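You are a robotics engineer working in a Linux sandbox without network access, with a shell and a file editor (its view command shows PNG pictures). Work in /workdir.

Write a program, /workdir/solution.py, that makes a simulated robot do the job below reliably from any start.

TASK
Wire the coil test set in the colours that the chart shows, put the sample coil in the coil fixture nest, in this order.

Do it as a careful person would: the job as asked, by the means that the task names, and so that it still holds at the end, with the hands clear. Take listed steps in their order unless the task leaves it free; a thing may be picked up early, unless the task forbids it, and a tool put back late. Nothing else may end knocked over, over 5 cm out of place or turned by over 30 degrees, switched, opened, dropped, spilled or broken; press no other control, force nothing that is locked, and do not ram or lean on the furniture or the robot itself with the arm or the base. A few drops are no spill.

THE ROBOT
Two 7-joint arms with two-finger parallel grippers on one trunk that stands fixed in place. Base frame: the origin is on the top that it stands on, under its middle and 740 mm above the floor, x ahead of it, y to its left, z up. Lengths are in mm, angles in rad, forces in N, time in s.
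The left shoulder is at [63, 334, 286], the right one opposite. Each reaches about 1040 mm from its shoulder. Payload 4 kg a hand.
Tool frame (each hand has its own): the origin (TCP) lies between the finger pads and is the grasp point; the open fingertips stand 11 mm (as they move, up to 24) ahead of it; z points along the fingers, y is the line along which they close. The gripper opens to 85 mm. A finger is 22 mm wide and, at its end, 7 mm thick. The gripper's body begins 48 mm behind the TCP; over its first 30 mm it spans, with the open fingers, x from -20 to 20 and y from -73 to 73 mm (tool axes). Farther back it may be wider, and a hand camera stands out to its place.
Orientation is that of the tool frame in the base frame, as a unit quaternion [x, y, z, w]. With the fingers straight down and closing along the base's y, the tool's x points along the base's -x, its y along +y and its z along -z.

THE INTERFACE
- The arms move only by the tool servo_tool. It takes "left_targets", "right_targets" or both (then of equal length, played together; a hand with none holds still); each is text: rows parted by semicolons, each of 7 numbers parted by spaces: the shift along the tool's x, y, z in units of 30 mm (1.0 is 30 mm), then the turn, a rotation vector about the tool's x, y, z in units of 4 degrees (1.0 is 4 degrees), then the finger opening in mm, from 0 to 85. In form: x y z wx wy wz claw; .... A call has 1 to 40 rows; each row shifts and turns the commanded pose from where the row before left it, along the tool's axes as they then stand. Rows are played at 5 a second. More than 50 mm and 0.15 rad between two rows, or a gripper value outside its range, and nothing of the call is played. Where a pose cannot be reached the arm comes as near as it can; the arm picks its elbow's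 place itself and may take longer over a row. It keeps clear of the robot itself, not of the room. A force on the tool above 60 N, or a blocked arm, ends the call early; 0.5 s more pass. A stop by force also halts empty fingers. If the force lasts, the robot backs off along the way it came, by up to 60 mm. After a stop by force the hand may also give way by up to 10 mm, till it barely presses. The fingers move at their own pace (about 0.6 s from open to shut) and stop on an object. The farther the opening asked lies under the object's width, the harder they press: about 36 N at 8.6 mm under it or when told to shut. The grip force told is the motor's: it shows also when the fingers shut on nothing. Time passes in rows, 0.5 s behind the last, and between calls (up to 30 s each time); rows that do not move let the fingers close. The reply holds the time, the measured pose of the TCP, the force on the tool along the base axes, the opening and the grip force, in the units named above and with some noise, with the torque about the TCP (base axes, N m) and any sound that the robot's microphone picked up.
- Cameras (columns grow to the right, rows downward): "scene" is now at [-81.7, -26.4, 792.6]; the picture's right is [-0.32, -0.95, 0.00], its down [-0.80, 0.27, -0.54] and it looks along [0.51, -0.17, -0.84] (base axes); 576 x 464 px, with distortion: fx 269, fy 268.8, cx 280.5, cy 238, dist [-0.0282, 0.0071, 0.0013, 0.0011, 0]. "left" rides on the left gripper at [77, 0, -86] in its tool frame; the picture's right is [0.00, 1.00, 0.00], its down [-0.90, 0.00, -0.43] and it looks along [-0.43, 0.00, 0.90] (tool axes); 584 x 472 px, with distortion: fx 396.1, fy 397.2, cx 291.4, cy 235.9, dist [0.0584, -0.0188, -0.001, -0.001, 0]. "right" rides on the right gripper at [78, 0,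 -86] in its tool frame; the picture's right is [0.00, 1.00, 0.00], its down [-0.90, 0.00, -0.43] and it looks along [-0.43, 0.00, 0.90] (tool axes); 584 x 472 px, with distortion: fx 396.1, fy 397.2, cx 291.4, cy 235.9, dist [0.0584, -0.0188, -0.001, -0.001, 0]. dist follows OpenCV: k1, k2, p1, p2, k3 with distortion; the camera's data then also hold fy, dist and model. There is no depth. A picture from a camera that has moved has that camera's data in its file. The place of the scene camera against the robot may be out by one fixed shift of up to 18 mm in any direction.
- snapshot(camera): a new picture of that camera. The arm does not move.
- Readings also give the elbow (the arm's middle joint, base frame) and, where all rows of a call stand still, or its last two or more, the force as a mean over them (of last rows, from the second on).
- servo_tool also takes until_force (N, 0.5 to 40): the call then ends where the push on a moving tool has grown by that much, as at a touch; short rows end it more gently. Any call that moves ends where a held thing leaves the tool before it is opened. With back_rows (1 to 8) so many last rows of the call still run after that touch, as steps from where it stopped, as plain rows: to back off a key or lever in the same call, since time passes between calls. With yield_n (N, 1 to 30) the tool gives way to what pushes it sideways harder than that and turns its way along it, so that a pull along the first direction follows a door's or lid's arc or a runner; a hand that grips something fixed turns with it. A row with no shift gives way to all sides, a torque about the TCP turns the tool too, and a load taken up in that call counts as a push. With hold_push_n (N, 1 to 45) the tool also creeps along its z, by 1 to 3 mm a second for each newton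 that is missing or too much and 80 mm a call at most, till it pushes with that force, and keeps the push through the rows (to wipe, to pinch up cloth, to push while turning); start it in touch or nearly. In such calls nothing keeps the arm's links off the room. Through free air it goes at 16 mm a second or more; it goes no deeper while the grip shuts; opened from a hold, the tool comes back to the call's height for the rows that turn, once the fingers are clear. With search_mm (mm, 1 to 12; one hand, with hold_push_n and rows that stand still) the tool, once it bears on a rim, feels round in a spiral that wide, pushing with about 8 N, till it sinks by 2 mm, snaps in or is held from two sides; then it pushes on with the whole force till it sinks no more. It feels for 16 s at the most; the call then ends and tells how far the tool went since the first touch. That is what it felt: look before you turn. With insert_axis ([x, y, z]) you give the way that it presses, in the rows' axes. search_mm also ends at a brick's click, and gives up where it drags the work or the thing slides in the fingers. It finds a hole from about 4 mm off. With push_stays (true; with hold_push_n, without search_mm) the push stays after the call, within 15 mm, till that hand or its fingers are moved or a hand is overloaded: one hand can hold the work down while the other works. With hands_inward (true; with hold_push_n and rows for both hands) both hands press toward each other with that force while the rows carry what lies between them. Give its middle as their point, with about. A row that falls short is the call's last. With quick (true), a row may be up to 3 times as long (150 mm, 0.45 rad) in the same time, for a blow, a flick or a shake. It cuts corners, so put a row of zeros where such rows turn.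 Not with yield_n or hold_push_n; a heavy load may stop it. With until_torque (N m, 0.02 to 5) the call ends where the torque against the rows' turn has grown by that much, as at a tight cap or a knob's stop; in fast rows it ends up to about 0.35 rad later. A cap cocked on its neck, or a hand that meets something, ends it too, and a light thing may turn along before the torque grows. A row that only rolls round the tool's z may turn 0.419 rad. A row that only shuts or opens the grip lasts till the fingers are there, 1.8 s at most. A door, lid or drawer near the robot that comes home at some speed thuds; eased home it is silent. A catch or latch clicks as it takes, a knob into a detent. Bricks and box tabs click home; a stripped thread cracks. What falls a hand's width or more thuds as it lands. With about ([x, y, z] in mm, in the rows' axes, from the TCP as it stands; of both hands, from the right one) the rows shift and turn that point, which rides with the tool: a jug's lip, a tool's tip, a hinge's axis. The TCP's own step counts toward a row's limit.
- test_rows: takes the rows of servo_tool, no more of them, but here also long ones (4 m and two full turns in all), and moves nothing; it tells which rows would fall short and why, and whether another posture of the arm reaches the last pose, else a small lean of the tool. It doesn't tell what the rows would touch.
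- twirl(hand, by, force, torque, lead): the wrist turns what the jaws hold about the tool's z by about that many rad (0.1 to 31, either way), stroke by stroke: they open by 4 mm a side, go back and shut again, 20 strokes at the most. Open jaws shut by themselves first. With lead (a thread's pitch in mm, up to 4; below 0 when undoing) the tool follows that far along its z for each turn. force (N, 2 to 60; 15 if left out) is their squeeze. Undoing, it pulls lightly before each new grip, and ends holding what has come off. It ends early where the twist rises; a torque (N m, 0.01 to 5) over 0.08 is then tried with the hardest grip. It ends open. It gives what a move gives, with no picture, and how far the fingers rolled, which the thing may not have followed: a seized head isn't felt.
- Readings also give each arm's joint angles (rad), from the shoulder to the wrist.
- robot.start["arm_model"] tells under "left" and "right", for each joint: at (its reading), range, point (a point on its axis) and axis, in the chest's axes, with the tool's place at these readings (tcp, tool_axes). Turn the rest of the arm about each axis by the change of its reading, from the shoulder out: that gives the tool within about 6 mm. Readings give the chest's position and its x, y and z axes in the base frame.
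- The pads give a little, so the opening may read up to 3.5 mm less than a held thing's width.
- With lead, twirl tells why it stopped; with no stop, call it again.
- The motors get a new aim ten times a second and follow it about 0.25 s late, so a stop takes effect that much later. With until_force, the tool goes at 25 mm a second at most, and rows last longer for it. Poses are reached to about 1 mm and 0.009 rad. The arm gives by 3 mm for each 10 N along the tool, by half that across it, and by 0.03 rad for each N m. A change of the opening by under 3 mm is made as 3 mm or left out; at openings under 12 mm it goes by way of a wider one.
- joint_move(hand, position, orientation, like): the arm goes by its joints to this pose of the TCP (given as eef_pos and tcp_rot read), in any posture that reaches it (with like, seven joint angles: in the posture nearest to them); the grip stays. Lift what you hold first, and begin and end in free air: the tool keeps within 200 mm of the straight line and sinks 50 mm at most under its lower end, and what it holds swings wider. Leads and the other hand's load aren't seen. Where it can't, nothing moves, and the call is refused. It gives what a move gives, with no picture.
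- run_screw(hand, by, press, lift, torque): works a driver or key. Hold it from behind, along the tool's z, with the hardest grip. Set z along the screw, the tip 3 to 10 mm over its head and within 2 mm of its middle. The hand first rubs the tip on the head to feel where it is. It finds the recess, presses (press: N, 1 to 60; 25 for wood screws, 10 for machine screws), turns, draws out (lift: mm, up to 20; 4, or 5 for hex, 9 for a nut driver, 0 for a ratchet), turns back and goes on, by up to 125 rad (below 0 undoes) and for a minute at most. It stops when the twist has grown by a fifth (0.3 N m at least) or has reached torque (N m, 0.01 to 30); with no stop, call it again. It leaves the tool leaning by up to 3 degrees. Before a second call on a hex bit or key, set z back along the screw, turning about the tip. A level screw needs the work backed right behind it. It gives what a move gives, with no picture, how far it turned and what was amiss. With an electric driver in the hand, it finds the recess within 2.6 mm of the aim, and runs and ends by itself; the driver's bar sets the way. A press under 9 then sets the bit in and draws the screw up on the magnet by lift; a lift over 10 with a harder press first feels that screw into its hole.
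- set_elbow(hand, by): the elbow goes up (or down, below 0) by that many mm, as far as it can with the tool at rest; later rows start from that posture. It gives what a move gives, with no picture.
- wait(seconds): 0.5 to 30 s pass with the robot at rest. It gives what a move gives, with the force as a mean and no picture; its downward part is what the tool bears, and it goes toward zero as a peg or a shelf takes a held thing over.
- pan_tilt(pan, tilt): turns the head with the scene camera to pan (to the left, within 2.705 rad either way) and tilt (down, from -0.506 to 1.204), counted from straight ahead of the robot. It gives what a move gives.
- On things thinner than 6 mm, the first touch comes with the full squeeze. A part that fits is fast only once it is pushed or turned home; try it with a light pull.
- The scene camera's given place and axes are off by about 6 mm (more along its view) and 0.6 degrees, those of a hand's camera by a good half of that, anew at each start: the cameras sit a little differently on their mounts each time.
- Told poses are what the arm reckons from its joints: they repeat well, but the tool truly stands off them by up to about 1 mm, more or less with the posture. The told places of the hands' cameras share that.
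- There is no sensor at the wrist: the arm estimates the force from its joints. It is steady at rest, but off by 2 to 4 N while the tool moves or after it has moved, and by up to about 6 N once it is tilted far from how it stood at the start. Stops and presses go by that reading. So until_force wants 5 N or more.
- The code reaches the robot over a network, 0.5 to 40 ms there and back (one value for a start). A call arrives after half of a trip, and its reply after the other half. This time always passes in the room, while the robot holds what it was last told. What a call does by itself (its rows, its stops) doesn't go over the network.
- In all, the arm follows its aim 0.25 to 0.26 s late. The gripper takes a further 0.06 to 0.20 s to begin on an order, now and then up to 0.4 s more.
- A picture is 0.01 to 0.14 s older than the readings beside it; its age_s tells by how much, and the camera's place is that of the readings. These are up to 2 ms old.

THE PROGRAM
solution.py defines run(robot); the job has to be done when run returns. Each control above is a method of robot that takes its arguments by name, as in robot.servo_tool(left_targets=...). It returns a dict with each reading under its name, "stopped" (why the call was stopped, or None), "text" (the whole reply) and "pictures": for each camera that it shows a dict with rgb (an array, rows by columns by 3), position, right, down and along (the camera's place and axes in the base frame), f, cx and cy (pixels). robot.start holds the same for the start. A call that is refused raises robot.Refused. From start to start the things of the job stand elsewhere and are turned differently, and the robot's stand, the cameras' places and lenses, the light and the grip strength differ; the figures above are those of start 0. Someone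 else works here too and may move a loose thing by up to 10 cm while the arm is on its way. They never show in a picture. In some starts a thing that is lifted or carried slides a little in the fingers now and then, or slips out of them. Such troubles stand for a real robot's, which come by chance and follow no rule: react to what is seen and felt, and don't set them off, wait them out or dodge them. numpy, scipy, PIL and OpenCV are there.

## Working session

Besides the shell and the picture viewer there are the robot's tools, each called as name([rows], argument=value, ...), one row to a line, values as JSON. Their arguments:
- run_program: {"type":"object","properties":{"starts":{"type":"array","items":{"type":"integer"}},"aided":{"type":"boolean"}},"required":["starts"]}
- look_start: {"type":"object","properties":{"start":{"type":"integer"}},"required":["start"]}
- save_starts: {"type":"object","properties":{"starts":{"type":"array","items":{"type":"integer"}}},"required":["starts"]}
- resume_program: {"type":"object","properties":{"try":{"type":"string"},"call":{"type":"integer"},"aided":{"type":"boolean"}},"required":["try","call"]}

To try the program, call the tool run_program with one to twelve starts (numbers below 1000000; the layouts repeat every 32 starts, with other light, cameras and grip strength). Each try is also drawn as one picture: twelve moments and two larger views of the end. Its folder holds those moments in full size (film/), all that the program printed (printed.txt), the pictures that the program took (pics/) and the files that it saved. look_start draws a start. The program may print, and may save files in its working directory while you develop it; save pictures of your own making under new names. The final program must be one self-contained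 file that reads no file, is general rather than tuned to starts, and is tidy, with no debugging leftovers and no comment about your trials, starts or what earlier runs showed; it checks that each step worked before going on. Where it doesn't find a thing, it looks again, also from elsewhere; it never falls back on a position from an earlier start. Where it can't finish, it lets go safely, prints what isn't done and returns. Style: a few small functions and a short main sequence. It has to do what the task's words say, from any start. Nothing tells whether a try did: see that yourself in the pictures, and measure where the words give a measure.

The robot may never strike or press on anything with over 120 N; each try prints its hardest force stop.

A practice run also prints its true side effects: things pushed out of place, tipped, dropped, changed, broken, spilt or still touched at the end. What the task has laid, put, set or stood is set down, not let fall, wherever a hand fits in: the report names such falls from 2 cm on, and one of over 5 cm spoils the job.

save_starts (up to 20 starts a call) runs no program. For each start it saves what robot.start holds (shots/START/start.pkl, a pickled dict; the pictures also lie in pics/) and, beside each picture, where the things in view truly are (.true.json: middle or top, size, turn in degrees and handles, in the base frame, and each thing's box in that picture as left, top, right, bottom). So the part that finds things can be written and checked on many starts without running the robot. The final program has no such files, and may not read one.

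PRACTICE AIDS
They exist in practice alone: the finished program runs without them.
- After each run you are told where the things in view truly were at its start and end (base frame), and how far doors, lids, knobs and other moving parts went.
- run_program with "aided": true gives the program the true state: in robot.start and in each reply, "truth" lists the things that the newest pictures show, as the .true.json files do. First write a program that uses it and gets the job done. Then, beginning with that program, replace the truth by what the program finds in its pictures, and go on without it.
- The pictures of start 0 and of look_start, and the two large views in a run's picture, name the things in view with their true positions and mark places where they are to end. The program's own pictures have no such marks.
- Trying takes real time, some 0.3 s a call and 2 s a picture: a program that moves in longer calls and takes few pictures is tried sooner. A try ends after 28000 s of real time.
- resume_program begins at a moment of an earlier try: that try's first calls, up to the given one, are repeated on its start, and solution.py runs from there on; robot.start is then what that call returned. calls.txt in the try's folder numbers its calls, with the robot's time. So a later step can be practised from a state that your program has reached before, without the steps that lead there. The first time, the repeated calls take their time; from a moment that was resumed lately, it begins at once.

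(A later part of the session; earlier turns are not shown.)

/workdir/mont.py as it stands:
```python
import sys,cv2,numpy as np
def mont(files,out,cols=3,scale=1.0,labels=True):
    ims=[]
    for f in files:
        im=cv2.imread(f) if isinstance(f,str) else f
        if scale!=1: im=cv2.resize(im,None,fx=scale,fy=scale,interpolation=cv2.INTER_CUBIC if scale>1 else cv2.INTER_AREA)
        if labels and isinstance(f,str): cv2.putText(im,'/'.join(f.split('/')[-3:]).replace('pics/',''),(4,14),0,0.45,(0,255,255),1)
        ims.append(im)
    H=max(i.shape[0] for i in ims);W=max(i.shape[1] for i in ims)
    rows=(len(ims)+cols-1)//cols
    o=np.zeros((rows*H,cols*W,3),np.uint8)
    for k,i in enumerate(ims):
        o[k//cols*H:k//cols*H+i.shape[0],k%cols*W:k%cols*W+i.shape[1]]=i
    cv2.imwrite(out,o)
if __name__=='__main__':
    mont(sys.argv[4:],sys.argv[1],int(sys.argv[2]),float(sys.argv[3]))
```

View /workdir/v/b.png

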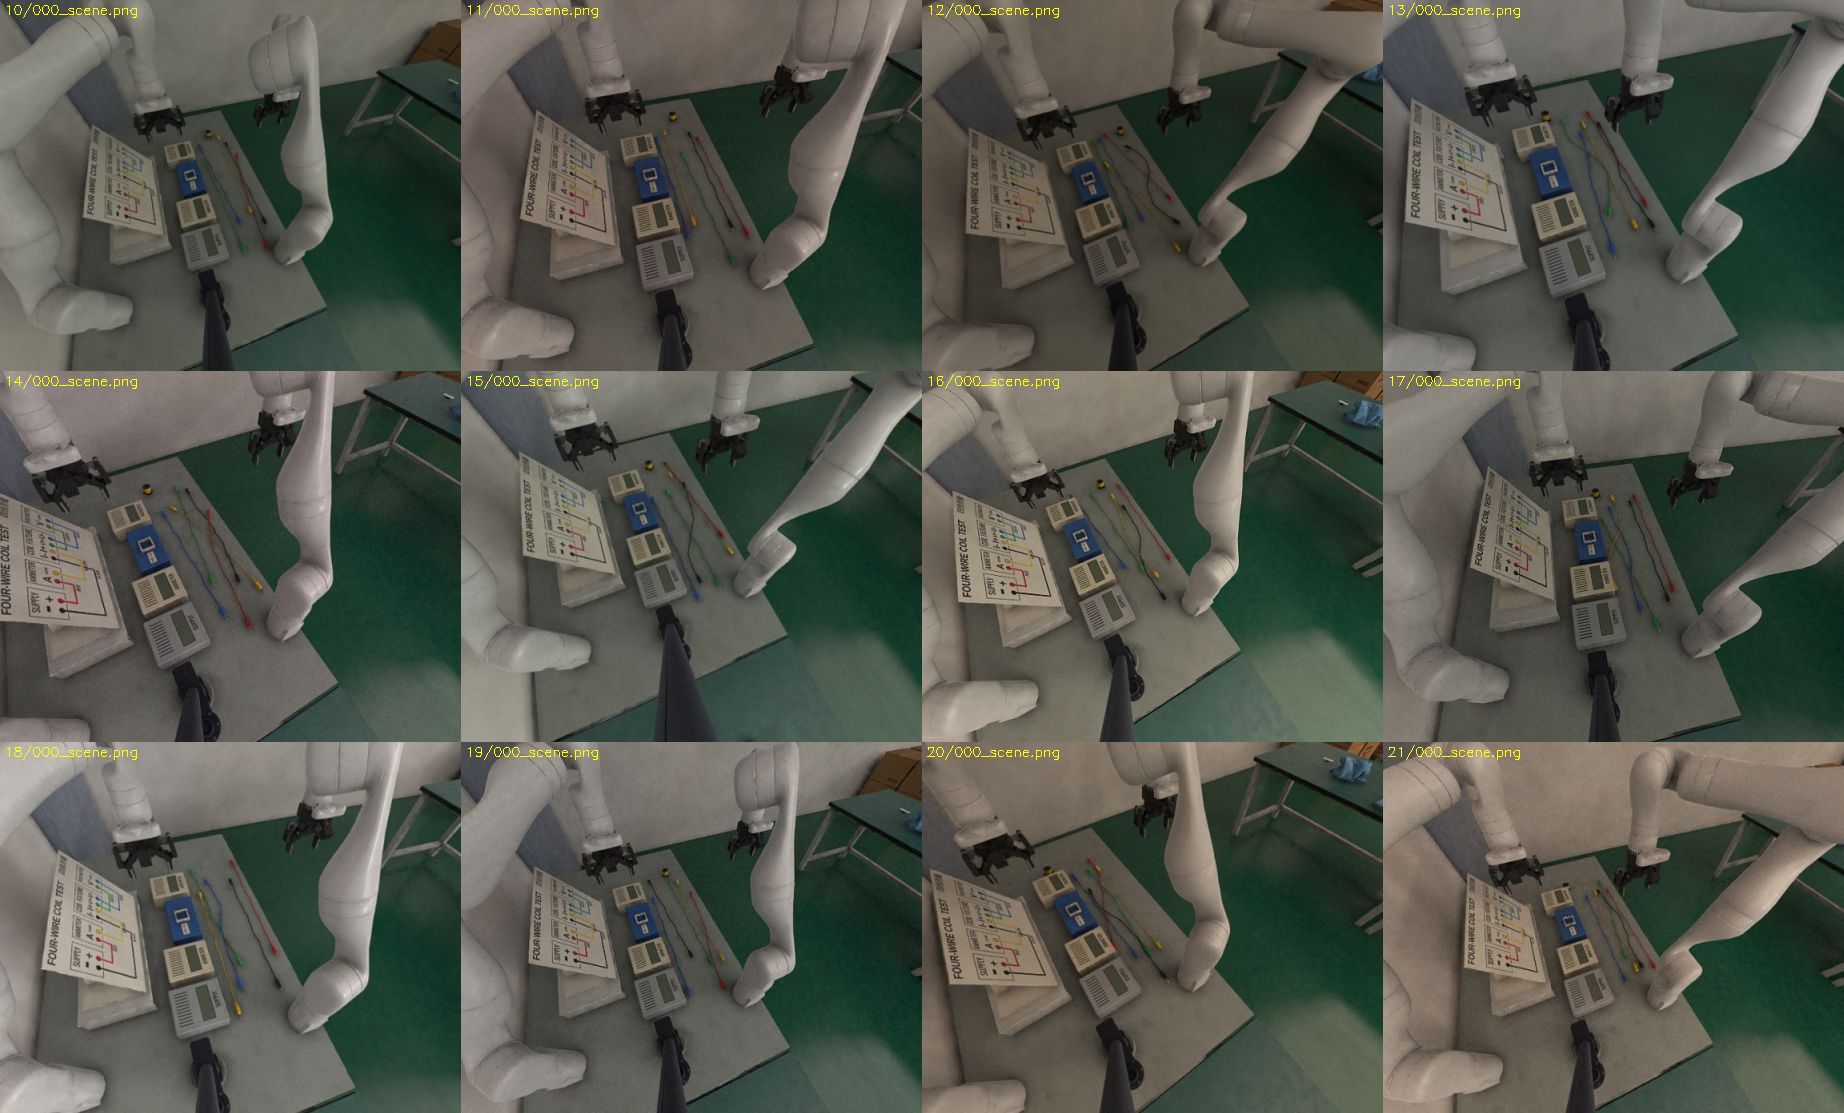

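View /workdir/v/c.png

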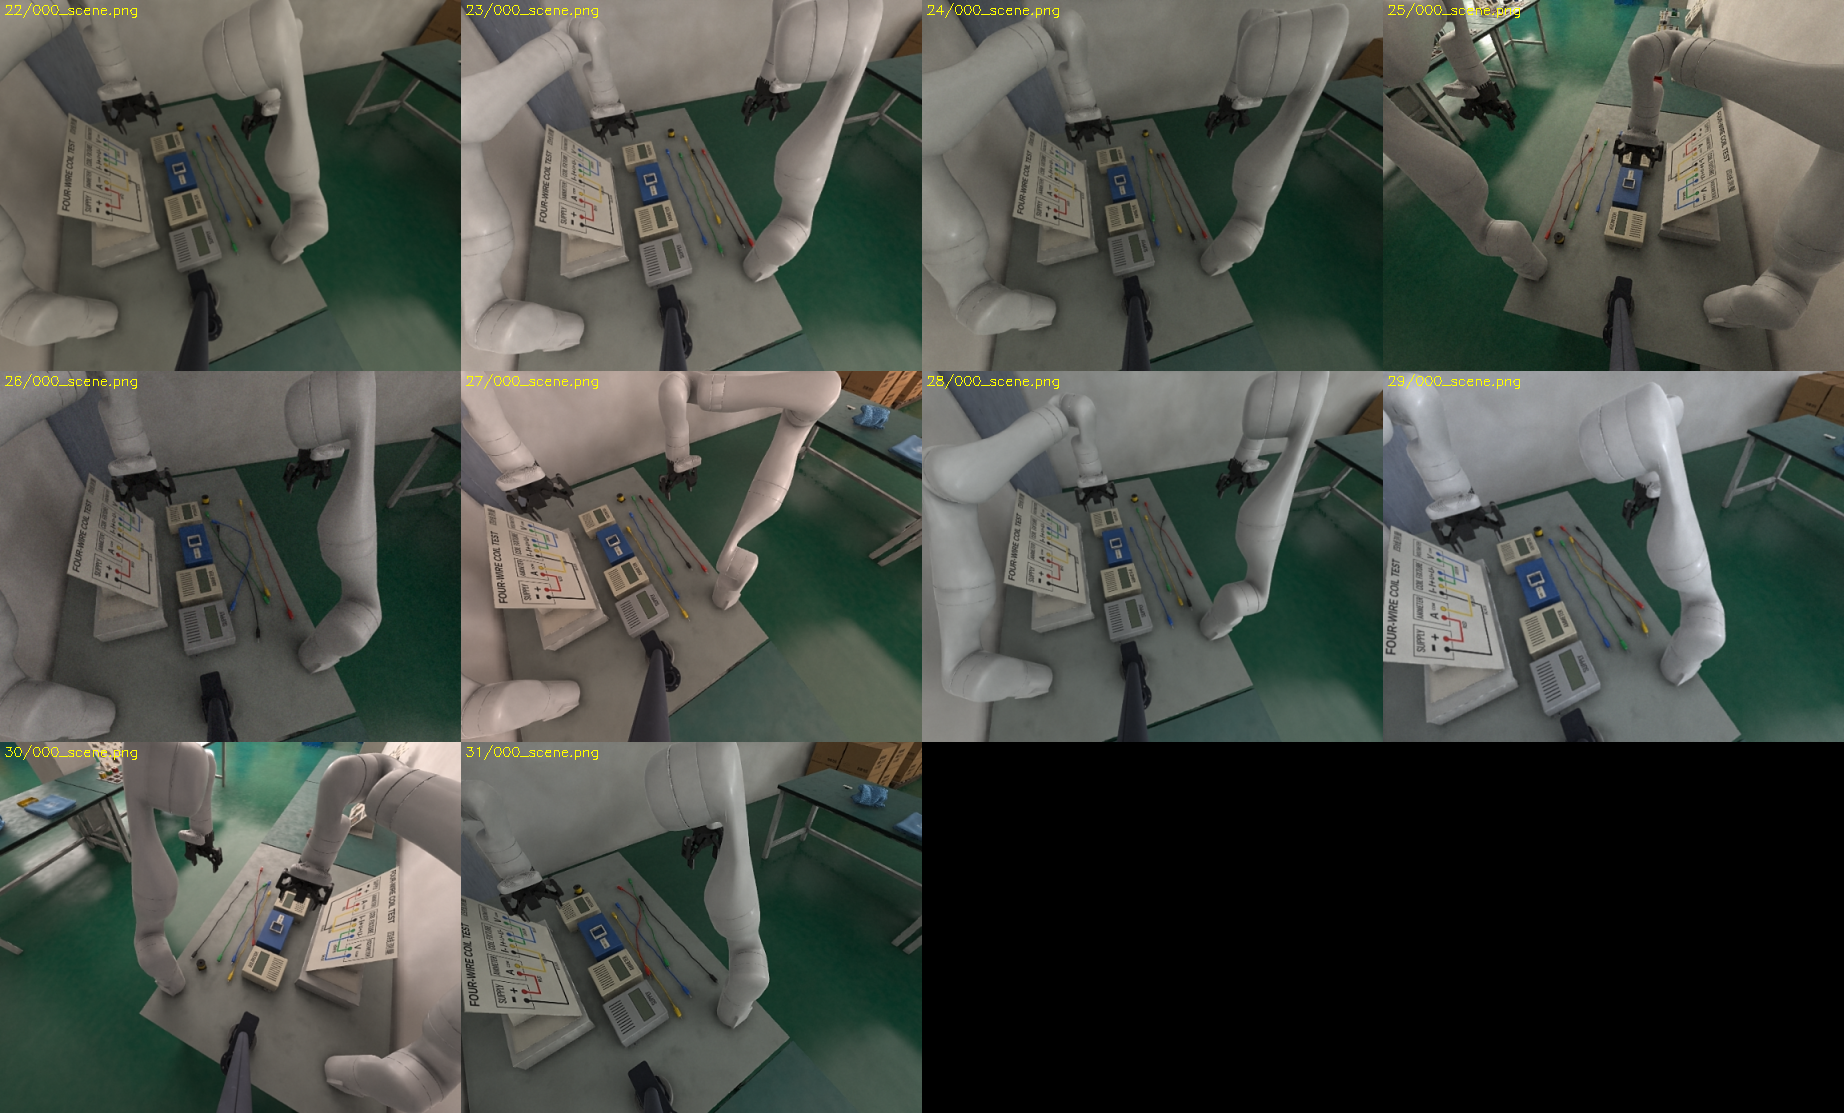

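```bash
cd /workdir; python3 - <<'E'
import json,pickle
for s in range(32):
    d=pickle.load(open(f'shots/{s}/start.pkl','rb'))
    t=[]
    for c in ('scene','left','right'):
        for x in json.load(open(f'shots/{s}/pics/000_{c}.true.json'))['things']:
            x.pop('box',None)
            if x not in t: t.append(x)
    o=[(f"{x['name'][:3]}({x['centre'][0]:.0f},{x['centre'][1]:.0f},{x['centre'][2]:.0f},{x['yaw']:.0f})" if 'centre' in x else str(x)) for x in t if 'lead' not in x['name']]
    print(s,' '.join(o))
E
```

```text
0 red(314,-314,7,89) red(848,-322,7,-91) bla(188,-305,7,91) bla(722,-296,7,-89) yel(298,-209,7,90) yel(830,-236,7,-98) gre(89,-120,7,93) gre(603,-225,7,-91) blu(224,-156,7,86) blu(756,-201,7,-95) sam(898,-132,21,22)
1 red(926,194,7,-102) red(409,324,7,77) bla(792,302,7,-95) bla(260,349,7,85) yel(868,277,7,-98) yel(343,244,7,82) gre(738,145,7,-93) gre(209,211,7,83) blu(806,194,7,-101) blu(287,133,7,84) sam(175,266,21,-158)
2 red(229,-353,7,94) red(762,-320,7,-87) bla(282,-199,7,91) bla(814,-167,7,-87) yel(278,-268,7,92) yel(812,-247,7,-88) gre(248,-122,7,89) gre(781,-134,7,-91) blu(161,-192,7,91) blu(692,-206,7,-103) sam(1000,-73,21,154)
3 red(215,-342,7,92) red(749,-322,7,-88) bla(202,-301,7,92) bla(735,-282,7,-88) yel(167,-250,7,90) yel(701,-250,7,-90) gre(322,-222,7,101) gre(846,-119,7,-79) blu(157,-163,7,90) blu(691,-173,7,-96) sam(930,-184,21,61)
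4 red(912,284,7,-93) red(379,308,7,87) bla(678,124,7,-95) bla(152,166,7,97) yel(870,158,7,-88) yel(337,127,7,94) gre(275,230,7,93) blu(699,168,7,-86) blu(168,128,7,94) sam(98,-4,21,-117) {'name': 'coil fixture nest', 'top': [470.0, 45.0, 62.0], 'size': [41.0, 41.0], 'yaw': 180.0}
5 red(244,-345,7,89) red(778,-354,7,-91) bla(304,-294,7,88) bla(837,-311,7,-92) yel(295,-231,7,90) yel(829,-228,7,-89) gre(169,-219,7,90) gre(703,-219,7,-90) blu(172,-184,7,90) blu(706,-182,7,-90) sam(844,-181,21,-171)
6 red(153,-354,7,91) red(687,-348,7,-89) bla(289,-278,7,88) bla(823,-298,7,-92) yel(302,-238,7,88) yel(836,-254,7,-92) gre(283,-158,7,91) gre(817,-150,7,-89) blu(292,-201,7,92) blu(825,-182,7,-88) sam(951,-128,21,-66)
7 red(218,-347,7,93) red(752,-315,7,-87) bla(203,-285,7,90) bla(737,-285,7,-90) yel(203,-250,7,90) yel(737,-250,7,-90) gre(107,-177,7,84) gre(638,-235,7,-96) blu(316,-172,7,89) blu(850,-180,7,-91) sam(864,-137,21,82)
8 red(278,-323,7,94) red(811,-290,7,-86) bla(112,-162,7,82) bla(630,-274,7,-92) yel(119,-247,7,99) yel(645,-156,7,-80) gre(209,-276,7,92) gre(732,-231,7,-105) blu(217,-134,7,89) blu(751,-144,7,-91) sam(830,-227,21,36)
9 red(315,-187,7,81) red(847,-202,7,-90) bla(111,-246,7,101) bla(637,-154,7,-84) yel(220,-271,7,81) yel(750,-339,7,-97) gre(227,-237,7,90) gre(761,-236,7,-91) blu(185,-136,7,89) blu(719,-145,7,-91) sam(893,-47,21,-48)
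10 red(106,-265,7,85) red(634,-333,7,-105) bla(214,-307,7,90) bla(748,-307,7,-90) yel(288,-266,7,89) yel(822,-278,7,-91) gre(125,-170,7,93) gre(658,-147,7,-87) blu(250,-200,7,95) blu(782,-149,7,-85) sam(852,-224,21,-165)
11 red(208,-337,7,92) red(741,-318,7,-88) bla(256,-292,7,90) bla(790,-288,7,-90) yel(306,-161,7,89) yel(840,-171,7,-91) gre(128,-243,7,93) gre(661,-216,7,-87) blu(266,-126,7,90) blu(800,-122,7,-90) sam(929,-236,21,4)
12 red(322,-342,7,99) red(842,-220,7,-77) bla(206,-314,7,117) bla(704,-293,7,-59) yel(111,-259,7,95) yel(631,-152,7,-76) gre(280,-126,7,88) gre(813,-143,7,-92) blu(285,-190,7,92) blu(819,-181,7,-89) sam(819,-300,21,-126)
13 red(302,-326,7,92) red(835,-296,7,-87) bla(217,-310,7,95) bla(748,-314,7,-87) yel(239,-254,7,91) yel(773,-249,7,-89) gre(316,-192,7,66) gre(822,-171,7,-97) blu(186,-153,7,85) blu(714,-222,7,-94) sam(862,-105,21,-4)
14 red(110,-237,7,81) red(629,-344,7,-113) bla(274,-291,7,80) bla(804,-316,7,-93) yel(214,-342,7,96) yel(728,-212,7,-64) gre(317,-205,7,82) gre(846,-275,7,-97) blu(184,-184,7,92) blu(718,-165,7,-88) sam(882,-149,21,139)
15 red(305,-345,7,98) red(834,-266,7,-81) bla(144,-169,7,95) bla(650,-301,10,-97) yel(215,-341,7,99) yel(743,-260,7,-83) gre(106,-230,7,91) gre(639,-207,7,-88) blu(85,-135,7,91) blu(619,-126,7,-89) sam(835,-175,21,-132)
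16 red(281,-351,7,90) red(815,-347,7,-90) bla(134,-238,7,94) bla(654,-305,7,-89) yel(230,-261,7,96) yel(759,-284,7,-92) gre(287,-222,7,91) gre(820,-193,7,-87) blu(336,-161,7,98) blu(865,-89,7,-78) sam(857,-260,21,90)
17 red(269,-326,7,91) red(803,-316,7,-89) bla(231,-291,7,91) bla(765,-283,7,-89) yel(313,-109,7,97) yel(821,-200,7,-81) gre(141,-220,7,96) gre(667,-129,7,-82) blu(215,-181,7,96) blu(743,-174,7,-88) sam(850,-121,21,36)
18 red(308,-344,7,89) red(842,-355,7,-91) bla(182,-302,7,90) bla(716,-306,7,-90) yel(141,-140,7,89) yel(675,-148,7,-91) gre(307,-206,7,100) gre(836,-145,7,-83) blu(219,-176,7,88) blu(747,-197,7,-80) sam(978,-52,21,20)
19 red(119,-263,7,84) red(645,-346,7,-98) bla(297,-199,7,95) bla(830,-157,7,-85) yel(233,-320,7,90) yel(764,-307,7,-91) gre(239,-266,7,90) gre(773,-262,7,-90) blu(148,-126,7,89) blu(682,-140,7,-91) sam(849,-264,21,146)
20 red(321,-161,7,77) red(834,-297,7,-91) bla(116,-253,7,92) bla(642,-208,7,-95) yel(226,-308,7,90) yel(760,-306,7,-90) gre(227,-260,7,89) gre(760,-262,7,-88) blu(246,-212,7,91) blu(779,-184,7,-87) sam(855,-91,21,33)
21 red(188,-384,7,91) red(722,-376,7,-89) bla(210,-331,7,92) bla(738,-324,7,-84) yel(207,-300,7,79) yel(735,-301,7,-95) gre(286,-283,7,83) gre(814,-363,7,-99) blu(182,-234,7,89) blu(716,-244,7,-91) sam(826,-152,21,-162)
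22 red(282,-339,7,94) red(815,-301,7,-86) bla(196,-291,7,91) bla(730,-280,7,-89) yel(199,-253,7,91) yel(733,-244,7,-89) gre(126,-159,7,92) gre(659,-140,7,-88) blu(249,-177,7,88) blu(783,-196,7,-92) sam(859,-117,21,-87)
23 red(146,-355,7,90) red(680,-353,7,-90) bla(165,-322,7,92) bla(699,-301,7,-88) yel(275,-271,7,88) yel(809,-293,7,-92) gre(159,-230,7,90) gre(693,-230,7,-90) blu(208,-186,7,92) blu(741,-172,7,-88) sam(855,-225,21,-14)
24 red(173,-352,7,92) red(707,-332,7,-88) bla(177,-297,7,90) bla(711,-301,7,-90) yel(225,-252,7,88) yel(759,-268,7,-92) gre(313,-154,7,79) gre(837,-257,7,-101) blu(197,-139,7,89) blu(731,-151,7,-91) sam(912,-276,21,109)
25 red(706,286,7,-103) red(181,330,7,86) bla(808,340,7,-90) bla(279,287,7,94) yel(870,286,7,-85) yel(337,253,7,91) gre(777,218,7,-93) gre(243,248,7,87) blu(879,147,7,-91) blu(346,158,7,89) sam(178,274,21,-173)
26 red(204,-316,7,87) red(738,-348,7,-93) bla(170,-183,7,10) bla(689,-169,7,77) yel(306,-268,7,91) yel(837,-320,7,-97) gre(279,-254,7,101) gre(796,-138,7,-88) blu(289,-127,7,44) blu(732,-159,7,-33) sam(880,-148,21,79)
27 red(211,-339,7,91) red(745,-329,7,-89) bla(263,-289,7,89) bla(797,-296,7,-91) yel(81,-157,7,92) yel(615,-139,7,-88) gre(284,-201,7,84) gre(815,-256,7,-96) blu(167,-168,7,87) blu(701,-193,7,-93) sam(834,-191,21,-67)
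28 red(308,-344,7,96) bla(172,-282,7,87) bla(691,-348,7,-122) yel(188,-248,7,90) yel(722,-249,7,-90) gre(263,-222,7,90) gre(797,-218,7,-90) blu(124,-179,7,93) blu(657,-148,7,-87) sam(884,-223,21,115) {'name': 'coil fixture nest', 'top': [530.0, -45.0, 62.0], 'size': [41.0, 41.0], 'yaw': 0.0}
29 red(292,-348,7,101) red(816,-245,7,-78) bla(252,-284,7,95) bla(776,-309,7,-75) yel(207,-313,7,77) yel(725,-253,7,-96) gre(189,-222,7,91) gre(723,-209,7,-89) blu(221,-177,7,91) blu(755,-167,7,-89) sam(822,-134,21,86)
30 red(891,269,7,-82) red(381,112,7,111) bla(738,301,7,-92) bla(205,324,7,88) yel(718,158,7,-88) yel(184,135,7,92) gre(771,202,7,-105) gre(240,215,7,92) blu(798,186,7,-88) blu(266,157,7,95) sam(175,266,21,-129)
31 red(348,-177,7,81) red(843,-296,7,-72) bla(185,-361,7,93) bla(718,-350,7,-96) yel(157,-183,7,86) yel(690,-196,7,-91) gre(341,-255,7,80) gre(864,-364,7,-102) blu(204,-251,7,92) blu(738,-236,7,-89) sam(927,-120,21,-137)
```

look_start(start=17)

```text
clock: 0.0
left_eef_pos: [459.8, 17.6, 370.1]
left_tcp_rot: [-0.001, 1.0, 0.0, 0.0]
left_force: [0.0, 0.0, 0.0]
left_wrist_torque: [0.0, 0.0, 0.0]
left_gripper_width: 85.3
left_grip_force: 0.1
left_joint angles: [0.679, 0.476, 0.035, 1.03, -0.016, 1.634, 2.491]
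left_elbow: [213.8, 213.1, 659.9]
right_eef_pos: [411.4, -355.3, 305.7]
right_tcp_rot: [0.0, 1.0, 0.0, 0.001]
right_force: [0.0, 0.0, 0.0]
right_wrist_torque: [0.0, 0.0, 0.0]
right_gripper_width: 85.3
right_grip_force: 0.0
right_joint angles: [1.998, -0.705, 1.335, 1.763, 0.682, 1.573, 2.409]
right_elbow: [181.1, -569.0, 610.1]
chest position: [0.0, -0.1, 285.9]
chest axes: [[1.0, 0.0, 0.0], [0.0, 1.0, 0.0], [0.0, 0.0, 1.0]]
head pan, tilt: [-0.194, 0.977]
pictures: runs/003_start17/pics/000_scene.png, runs/003_start17/pics/000_right.png, runs/003_start17/pics/000_left.png
```

```bash
cd /workdir; python3 mont.py v/a.png 3 1.1 runs/003_start17/pics/000_{scene,right,left}.png shots/26/pics/000_{scene,right,left}.png; cat shots/28/pics/000_left.true.json | python3 -m json.tool --compact | grep -o '{"name":"coil fix.*'
```

```text
{"name":"coil fixture nest","top":[530.0,-45.0,62.0],"size":[41.0,41.0],"yaw":0.0}]}
```

View /workdir/v/a.png

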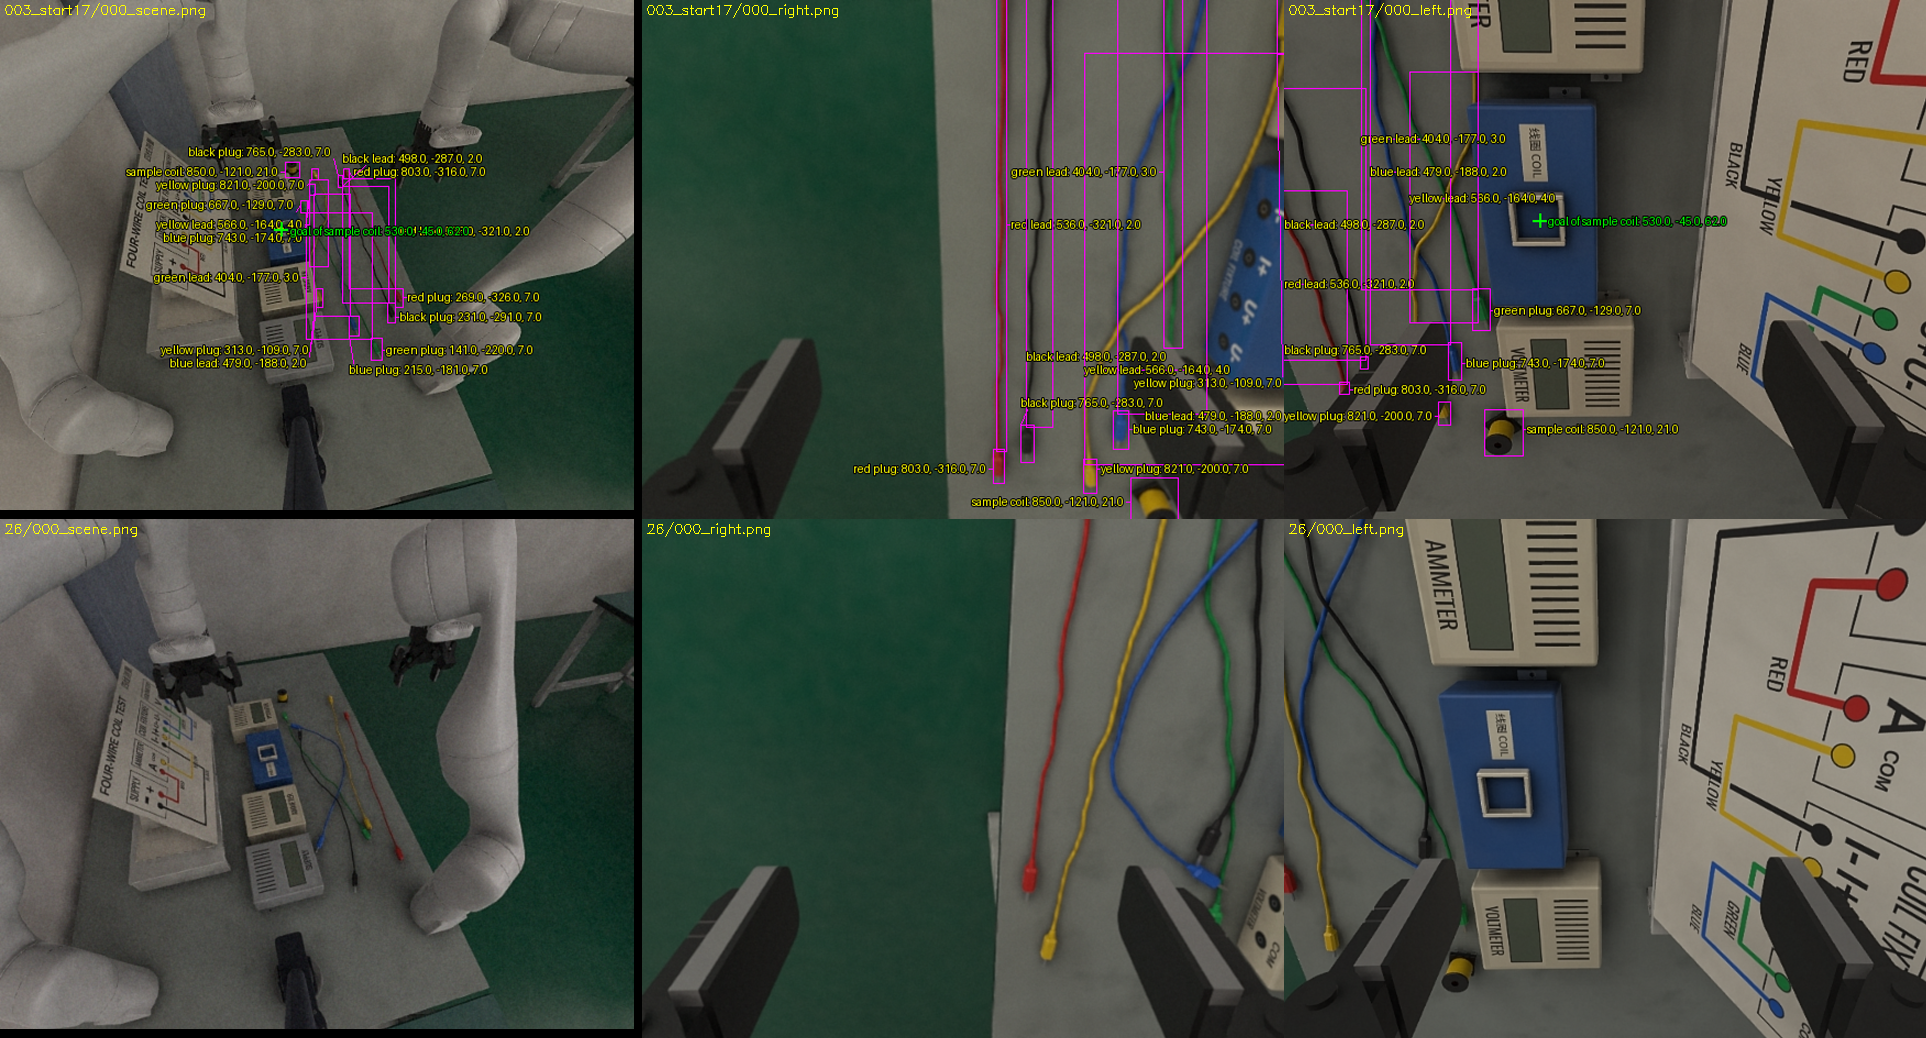

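```bash
cd /workdir; cat > lib0.py <<'E'
import numpy as np, cv2, pickle
from scipy.spatial.transform import Rotation as Rot
def hand_rot(yaw, lean):
    """camera looks towards heading yaw; fingers lean forward by lean"""
    h=np.array([np.cos(yaw),np.sin(yaw),0.]); up=np.array([0,0,1.])
    z=np.sin(lean)*h-np.cos(lean)*up
    x=-np.cos(lean)*h-np.sin(lean)*up
    return np.column_stack([x,np.cross(z,x),z])
class Arm:
    def __init__(s,robot,side):
        s.robot,s.side=robot,side; s.take(robot.start); s.claw=85
    def take(s,r):
        s.r=r; s.p=np.array(r[s.side+'_eef_pos'],float); s.R=Rot.from_quat(r[s.side+'_tcp_rot']).as_matrix(); return r
    def rows(s,p,R,step=45,turn=0.14):
        w=Rot.from_matrix(s.R.T@R).as_rotvec(); d=np.array(p,float)-s.p
        n=max(1,int(np.ceil(max(np.linalg.norm(d)/step,np.linalg.norm(w)/turn))))
        out=[]
        for i in range(n):
            Ri=s.R@Rot.from_rotvec(w*i/n).as_matrix()
            out.append(list(Ri.T@d/n/30)+list(w/n/np.radians(4))+[s.claw])
        return out
    def play(s,rows,**k):
        for i in range(0,len(rows),40):
            r=s.take(s.robot.servo_tool(**{s.side+'_targets':'; '.join(' '.join('%.4f'%v for v in x) for x in rows[i:i+40])},**k))
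        return r
    def go(s,p,R=None,step=45,turn=0.14,**k):
        R=s.R if R is None else R
        r=s.play(s.rows(p,R,step,turn),**k)
        print('go',s.side,np.round(p),'err',np.round(s.p-p,1),round(np.linalg.norm(Rot.from_matrix(s.R.T@R).as_rotvec()),3),r['stopped'],r[s.side+'_joint angles'],r[s.side+'_force'],list(r['pictures']),r['clock'])
        return r
    def look(s,name):
        r=s.robot.snapshot(camera=s.side); p=r['pictures'][s.side]
        pickle.dump(p,open(name+'.pkl','wb')); return r
E
cat lib0.py > solution.py; cat >> solution.py <<'E'
def run(robot):
    a=Arm(robot,'right'); b=Arm(robot,'left')
    r=b.go([460,100,450]); print(r['text'])
    R=hand_rot(np.pi/2,np.radians(35))
    r=a.go([500,-300,200],R); print(r['text']); print(r.keys())
    print(a.look('f0')['text'])
    for i,x in enumerate([750,560,380,200]):
        a.go([x,-200,70],R); a.look('f%d'%(i+1))
    a.go([450,-50,230],hand_rot(np.pi/2,np.radians(45))); a.look('chart')
    a.go([450,-200,300],hand_rot(np.pi/2,np.radians(0))); a.look('top')
    a.go([720,-190,90],hand_rot(0,0)); a.look('plug')
E
```

```text
(no output)
```

run_program(starts=[0])

```text
start 0: the program ran to its end; ended at 21 s after 17 calls; force stops 0; side effects: none; picture: runs/004_start0/film.png
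truly, at the start (base frame, mm): red lead middle [581.0, -318.0, 2.0]; red plug middle [314.0, -314.0, 7.0], turned 89.0 degrees; red plug middle [848.0, -322.0, 7.0], turned -91.0 degrees; black lead middle [455.0, -301.0, 2.0]; black plug middle [188.0, -305.0, 7.0], turned 91.0 degrees; black plug middle [722.0, -296.0, 7.0], turned -89.0 degrees; yellow lead middle [565.0, -213.0, 3.0]; yellow plug middle [298.0, -209.0, 7.0], turned 90.0 degrees; yellow plug middle [830.0, -236.0, 7.0], turned -98.0 degrees; green lead middle [345.0, -173.0, 3.0]; green plug middle [89.0, -120.0, 7.0], turned 93.0 degrees; green plug middle [603.0, -225.0, 7.0], turned -91.0 degrees; blue lead middle [490.0, -179.0, 2.0]; blue plug middle [224.0, -156.0, 7.0], turned 86.0 degrees; blue plug middle [756.0, -201.0, 7.0], turned -95.0 degrees; sample coil middle [898.0, -132.0, 21.0], turned 22.0 degrees
truly, at the end (base frame, mm): red lead middle [581.0, -318.0, 2.0]; red plug middle [314.0, -314.0, 7.0], turned 89.0 degrees; red plug middle [848.0, -322.0, 7.0], turned -91.0 degrees; black lead middle [455.0, -301.0, 2.0]; black plug middle [188.0, -305.0, 7.0], turned 91.0 degrees; black plug middle [722.0, -296.0, 7.0], turned -89.0 degrees; yellow lead middle [565.0, -213.0, 3.0]; yellow plug middle [298.0, -209.0, 7.0], turned 90.0 degrees; yellow plug middle [830.0, -236.0, 7.0], turned -98.0 degrees; green lead middle [345.0, -173.0, 3.0]; green plug middle [89.0, -120.0, 7.0], turned 93.0 degrees; green plug middle [603.0, -225.0, 7.0], turned -91.0 degrees; blue lead middle [490.0, -179.0, 2.0]; blue plug middle [224.0, -156.0, 7.0], turned 86.0 degrees; blue plug middle [756.0, -201.0, 7.0], turned -95.0 degrees; sample coil middle [898.0, -132.0, 21.0], turned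 22.0 degrees
 about the tool's z of: [0.524, -6.109]
chest position: [0.0, -0.1, 285.9]
chest axes: [[1.0, 0.0, 0.0], [0.0, 1.0, 0.0], [0.0, 0.0, 1.0]]
head pan, tilt: [-0.325, 0.998]
go right [ 500 -300  200] err [ 0.3 -0.9 -0.3] 0.004 None [-0.042, 0.56, 0.431, 1.707, -0.796, 1.335, -0.759] [-2.4, 0.1, 3.2] [] 4.8
clock: 4.8
left_eef_pos: [460.5, 98.7, 449.5]
left_tcp_rot: [0.0, 1.0, 0.0, 0.0]
left_force: [1.0, -1.8, 0.6]
left_wrist_torque: [0.47, 0.18, 0.13]
left_gripper_width: 85.3
left_grip_force: 0.1
left_joint angles: [0.41, 0.4, -0.209, 0.906, 0.084, 1.843, 2.562]
left_elbow: [210.9, 269.9, 674.1]
right_eef_pos: [500.3, -300.9, 199.7]
right_tcp_rot: [0.675, -0.674, -0.211, -0.214]
right_force: [-2.4, 0.1, 3.2]
right_wrist_torque: [-0.08, -0.25, -0.42]
right_gripper_width: 85.3
right_grip_force: 0.1
right_joint angles: [-0.042, 0.56, 0.431, 1.707, -0.796, 1.335, -0.759]
right_elbow: [285.1, -344.8, 640.9]
right joints allow a turn about the tool's z of: [2.443, -5.585]
chest position: [0.0, -0.1, 285.9]
chest axes: [[1.0, 0.0, 0.0], [0.0, 1.0, 0.0], [0.0, 0.0, 1.0]]
head pan, tilt: [-0.325, 0.998]
dict_keys(['stopped', 'text', 'clock', 'left_eef_pos', 'left_tcp_rot', 'left_force', 'left_wrist_torque', 'left_gripper_width', 'left_grip_force', 'left_joint angles', 'left_elbow', 'right_eef_pos', 'right_tcp_rot', 'right_force', 'right_wrist_torque', 'right_gripper_width', 'right_grip_force', 'right_joint angles', 'right_elbow', "right joints allow a turn about the tool's z of", 'chest position', 'chest axes', 'head pan, tilt', 'pictures'])
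taken
go right [ 750 -200   70] err [-1.   0.4 -0.8] 0.01 None [0.033, 1.234, 0.356, 0.695, -0.953, 1.429, -1.23] [-3.8, 0.0, 1.2] [] 6.9
go right [ 560 -200   70] err [ 0.  -0.5 -0.9] 0.002 None [0.103, 0.84, 0.323, 1.669, -1.023, 1.068, -0.73] [0.0, -0.1, 1.6] [] 8.6
go right [ 380 -200   70] err [-0.3  0.1 -0.4] 0.006 None [0.052, 0.63, 0.276, 2.283, -1.204, 0.833, -0.284] [-1.9, 0.5, 0.9] [] 10.3
go right [ 200 -200   70] err [96.4  0.  -0.4] 0.004 None [-0.23, 0.585, -0.033, 2.527, -1.319, 0.602, -0.059] [-2.1, -0.5, 2.3] [] 12.1
go right [450 -50 230] err [-0.4 -0.9  0.9] 0.008 None [0.215, 0.414, 0.086, 1.941, -1.052, 0.984, -0.998] [-1.9, -0.4, 2.0] [] 14.6
go right [ 450 -200  300] err [-0.2  1.9 -1. ] 0.004 None [0.546, 0.264, 0.295, 1.585, -0.08, 1.309, -1.81] [-1.9, 0.5, -0.1] [] 17.1
go right [ 720 -190   90] err [ 0.2 -1.8  0.8] 0.006 None [0.443, 1.147, 0.777, 0.775, -0.698, 1.408, -3.067] [-0.4, -0.2, 0.0] [] 21.2
```

```bash
cd /workdir; ls -R runs/004_start0; cat runs/004_start0/calls.txt | cut -c1-200; ls; python3 mont.py v/a.png 3 1.1 $(ls runs/004_start0/pics/*right.png | tail -8)
```

```text
runs/004_start0:
calls.txt
chart.pkl
f0.pkl
f1.pkl
f2.pkl
f3.pkl
f4.pkl
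film
film.png
pics
plug.pkl
printed.txt
solution.py
top.pkl

runs/004_start0/film:
00_0s.png
01_0s.png
02_7s.png
03_7s.png
04_7s.png
05_12s.png
06_12s.png
07_21s.png
08_21s.png
09_21s.png
10_21s.png
11_21s.png

runs/004_start0/pics:
000_left.json
000_left.png
000_right.json
000_right.png
000_scene.json
000_scene.png
003_right.json
003_right.png
006_right.json
006_right.png
008_right.json
008_right.png
010_right.json
010_right.png
013_right.json
013_right.png
015_right.json
015_right.png
017_right.json
017_right.png
020_right.json
020_right.png
1 1.9 s servo_tool
2 4.8 s servo_tool
3 4.8 s snapshot
4 6.9 s servo_tool
5 6.9 s snapshot
6 8.6 s servo_tool
7 8.6 s snapshot
8 10.3 s servo_tool
9 10.3 s snapshot
10 12.1 s servo_tool
11 12.1 s snapshot
12 14.6 s servo_tool
13 14.6 s snapshot
14 17.1 s servo_tool
15 17.1 s snapshot
16 21.2 s servo_tool
17 21.2 s snapshot
lib0.py
mont.py
pics
runs
shots
solution.py
start0
v
```

View /workdir/v/a.png

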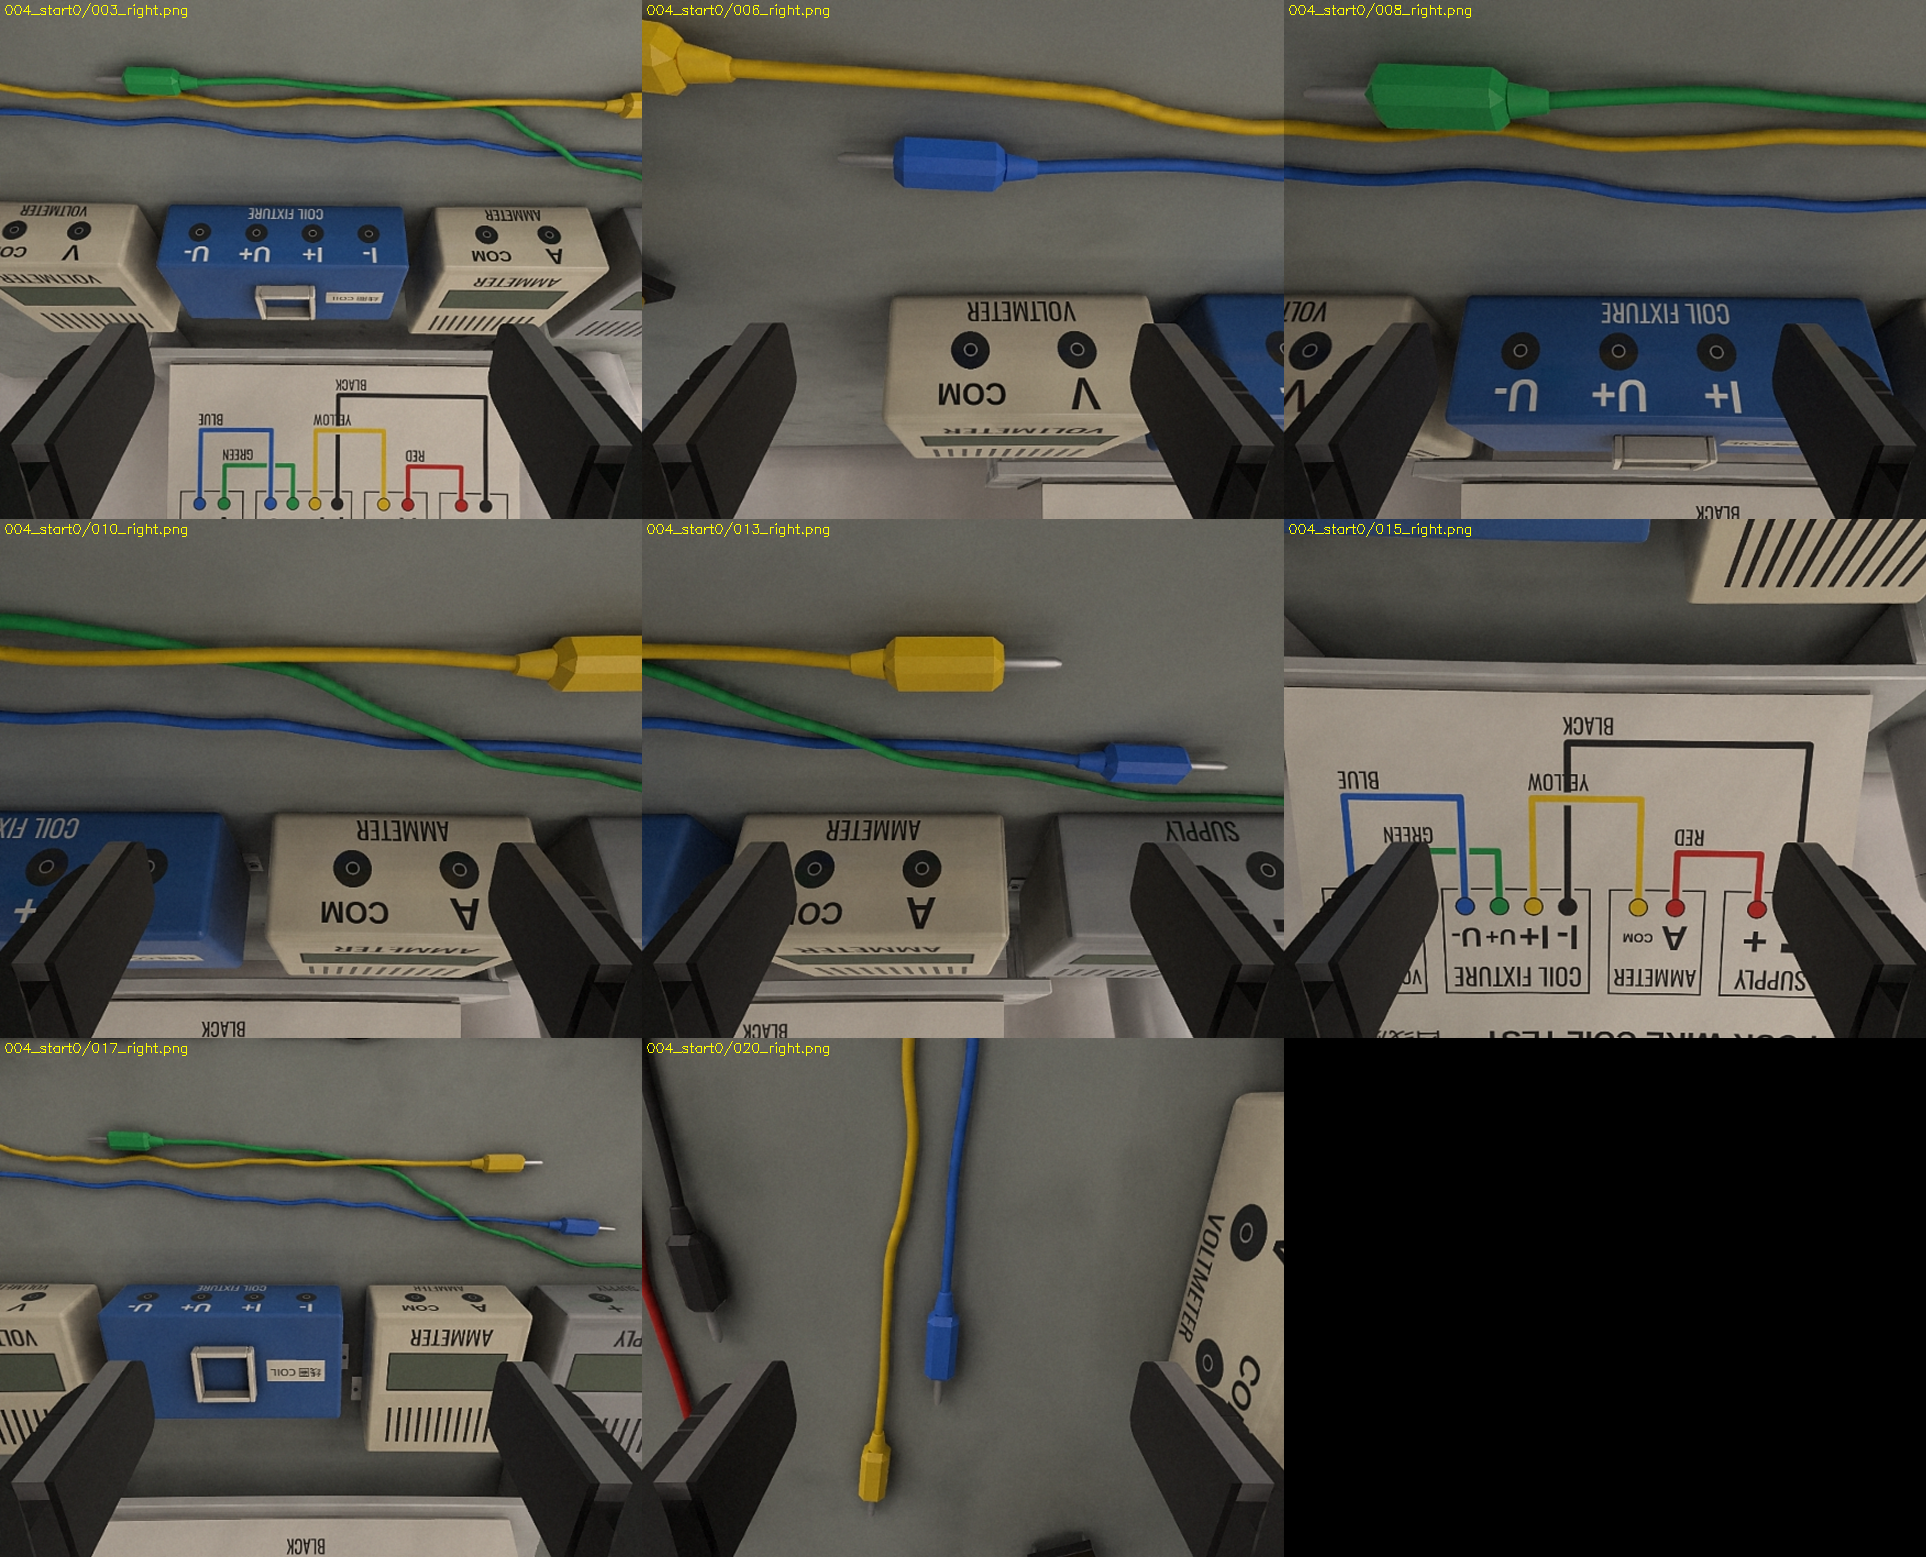

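```bash
cd /workdir; cat > cam0.py <<'E'
import numpy as np, cv2, pickle
from scipy.spatial.transform import Rotation as Rot
def axes(p): return np.column_stack([p['right'],p['down'],p['along']])
def project(p,P):
    q=(np.asarray(P,float)-p['position'])@axes(p); x=q[...,0]/q[...,2]; y=q[...,1]/q[...,2]
    k1,k2,p1,p2,k3=p['dist']; r=x*x+y*y; g=1+r*(k1+r*(k2+r*k3))
    return np.stack([p['cx']+p['f']*(x*g+2*p1*x*y+p2*(r+2*x*x)),p['cy']+p['fy']*(y*g+p1*(r+2*y*y)+2*p2*x*y)],-1)
def ray(p,uv):
    K=np.array([[p['f'],0,p['cx']],[0,p['fy'],p['cy']],[0,0,1]])
    n=cv2.undistortPoints(np.array(uv,float).reshape(-1,1,2),K,np.array(p['dist'],float)).reshape(-1,2)
    d=np.c_[n,np.ones(len(n))]@axes(p).T
    return (d/np.linalg.norm(d,axis=1)[:,None]).reshape(np.shape(uv)[:-1]+(3,))
def ortho(p,o,u,v,w,h):
    i,j=np.meshgrid(np.arange(w),np.arange(h))
    uv=project(p,np.array(o,float)+i[...,None]*np.array(u)+j[...,None]*np.array(v)).astype(np.float32)
    return cv2.remap(p['rgb'],uv[...,0],uv[...,1],cv2.INTER_CUBIC)
def tri(ps,uvs):
    A=np.zeros((3,3));b=np.zeros(3)
    for p,uv in zip(ps,uvs):
        d=ray(p,uv);M=np.eye(3)-np.outer(d,d);A+=M;b+=M@p['position']
    return np.linalg.solve(A,b)
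E
python3 - <<'E'
from cam0 import *
L=lambda n:pickle.load(open(f'runs/004_start0/{n}.pkl','rb'))
f0,f1,f2,f3,f4,top,plug=[L(n) for n in 'f0 f1 f2 f3 f4 top plug'.split()]
s=lambda x,y,c,r:((x-642*c)/1.1,(y-519*r)/1.1)
print('U-',tri([f0,f2,top],[s(200,232,0,0),s(1520,351,2,0),s(146,1297,0,2)]))
print('I+',tri([f0,f2,f3],[s(312,233,0,0),s(1716,352,2,0),s(46,867,0,1)]))
print('COM',tri([f0,f3,f4],[s(486,235,0,0),s(352,868,0,1),s(814,868,1,1)]))
print('A',tri([f0,f3,f4],[s(549,235,0,0),s(459,869,0,1),s(921,868,1,1)]))
print('V',tri([f0,f1,plug],[s(79,230,0,0),s(1077,349,1,0),s(1246,1233,1,2)]))
print('VC',tri([f0,f1,plug],[s(14,229,0,0),s(970,349,1,0),s(1208,1363,1,2)]))
ims=[ortho(p,[x-125,-100,110],[.25,0,0],[0,0,-.25],900,480) for p,x in((f1,750),(f2,560),(f3,380),(f4,280))]
cv2.imwrite('v/a.png',np.vstack([np.hstack(ims[:2]),np.hstack(ims[2:])])[...,::-1])
im=ortho(f4,[255,-190,6.5],[.1,0,0],[0,-.1,0],900,400)
im2=ortho(top,[470,10,62],[.15,0,0],[0,-.15,0],900,800)
cv2.imwrite('v/b.png',np.vstack([im,im2])[...,::-1])
E
```

```text
U- [ 602.22327261 -107.41528489   28.97016088]
I+ [ 507.4390888  -113.36225397   31.18482409]
COM [ 365.49498805 -112.58269865   31.18675073]
A [ 315.34476623 -112.89678425   31.40544083]
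V [ 693.35783284 -101.58854445   27.72907774]
VC [747.10192275 -99.47450262  25.82971994]
```

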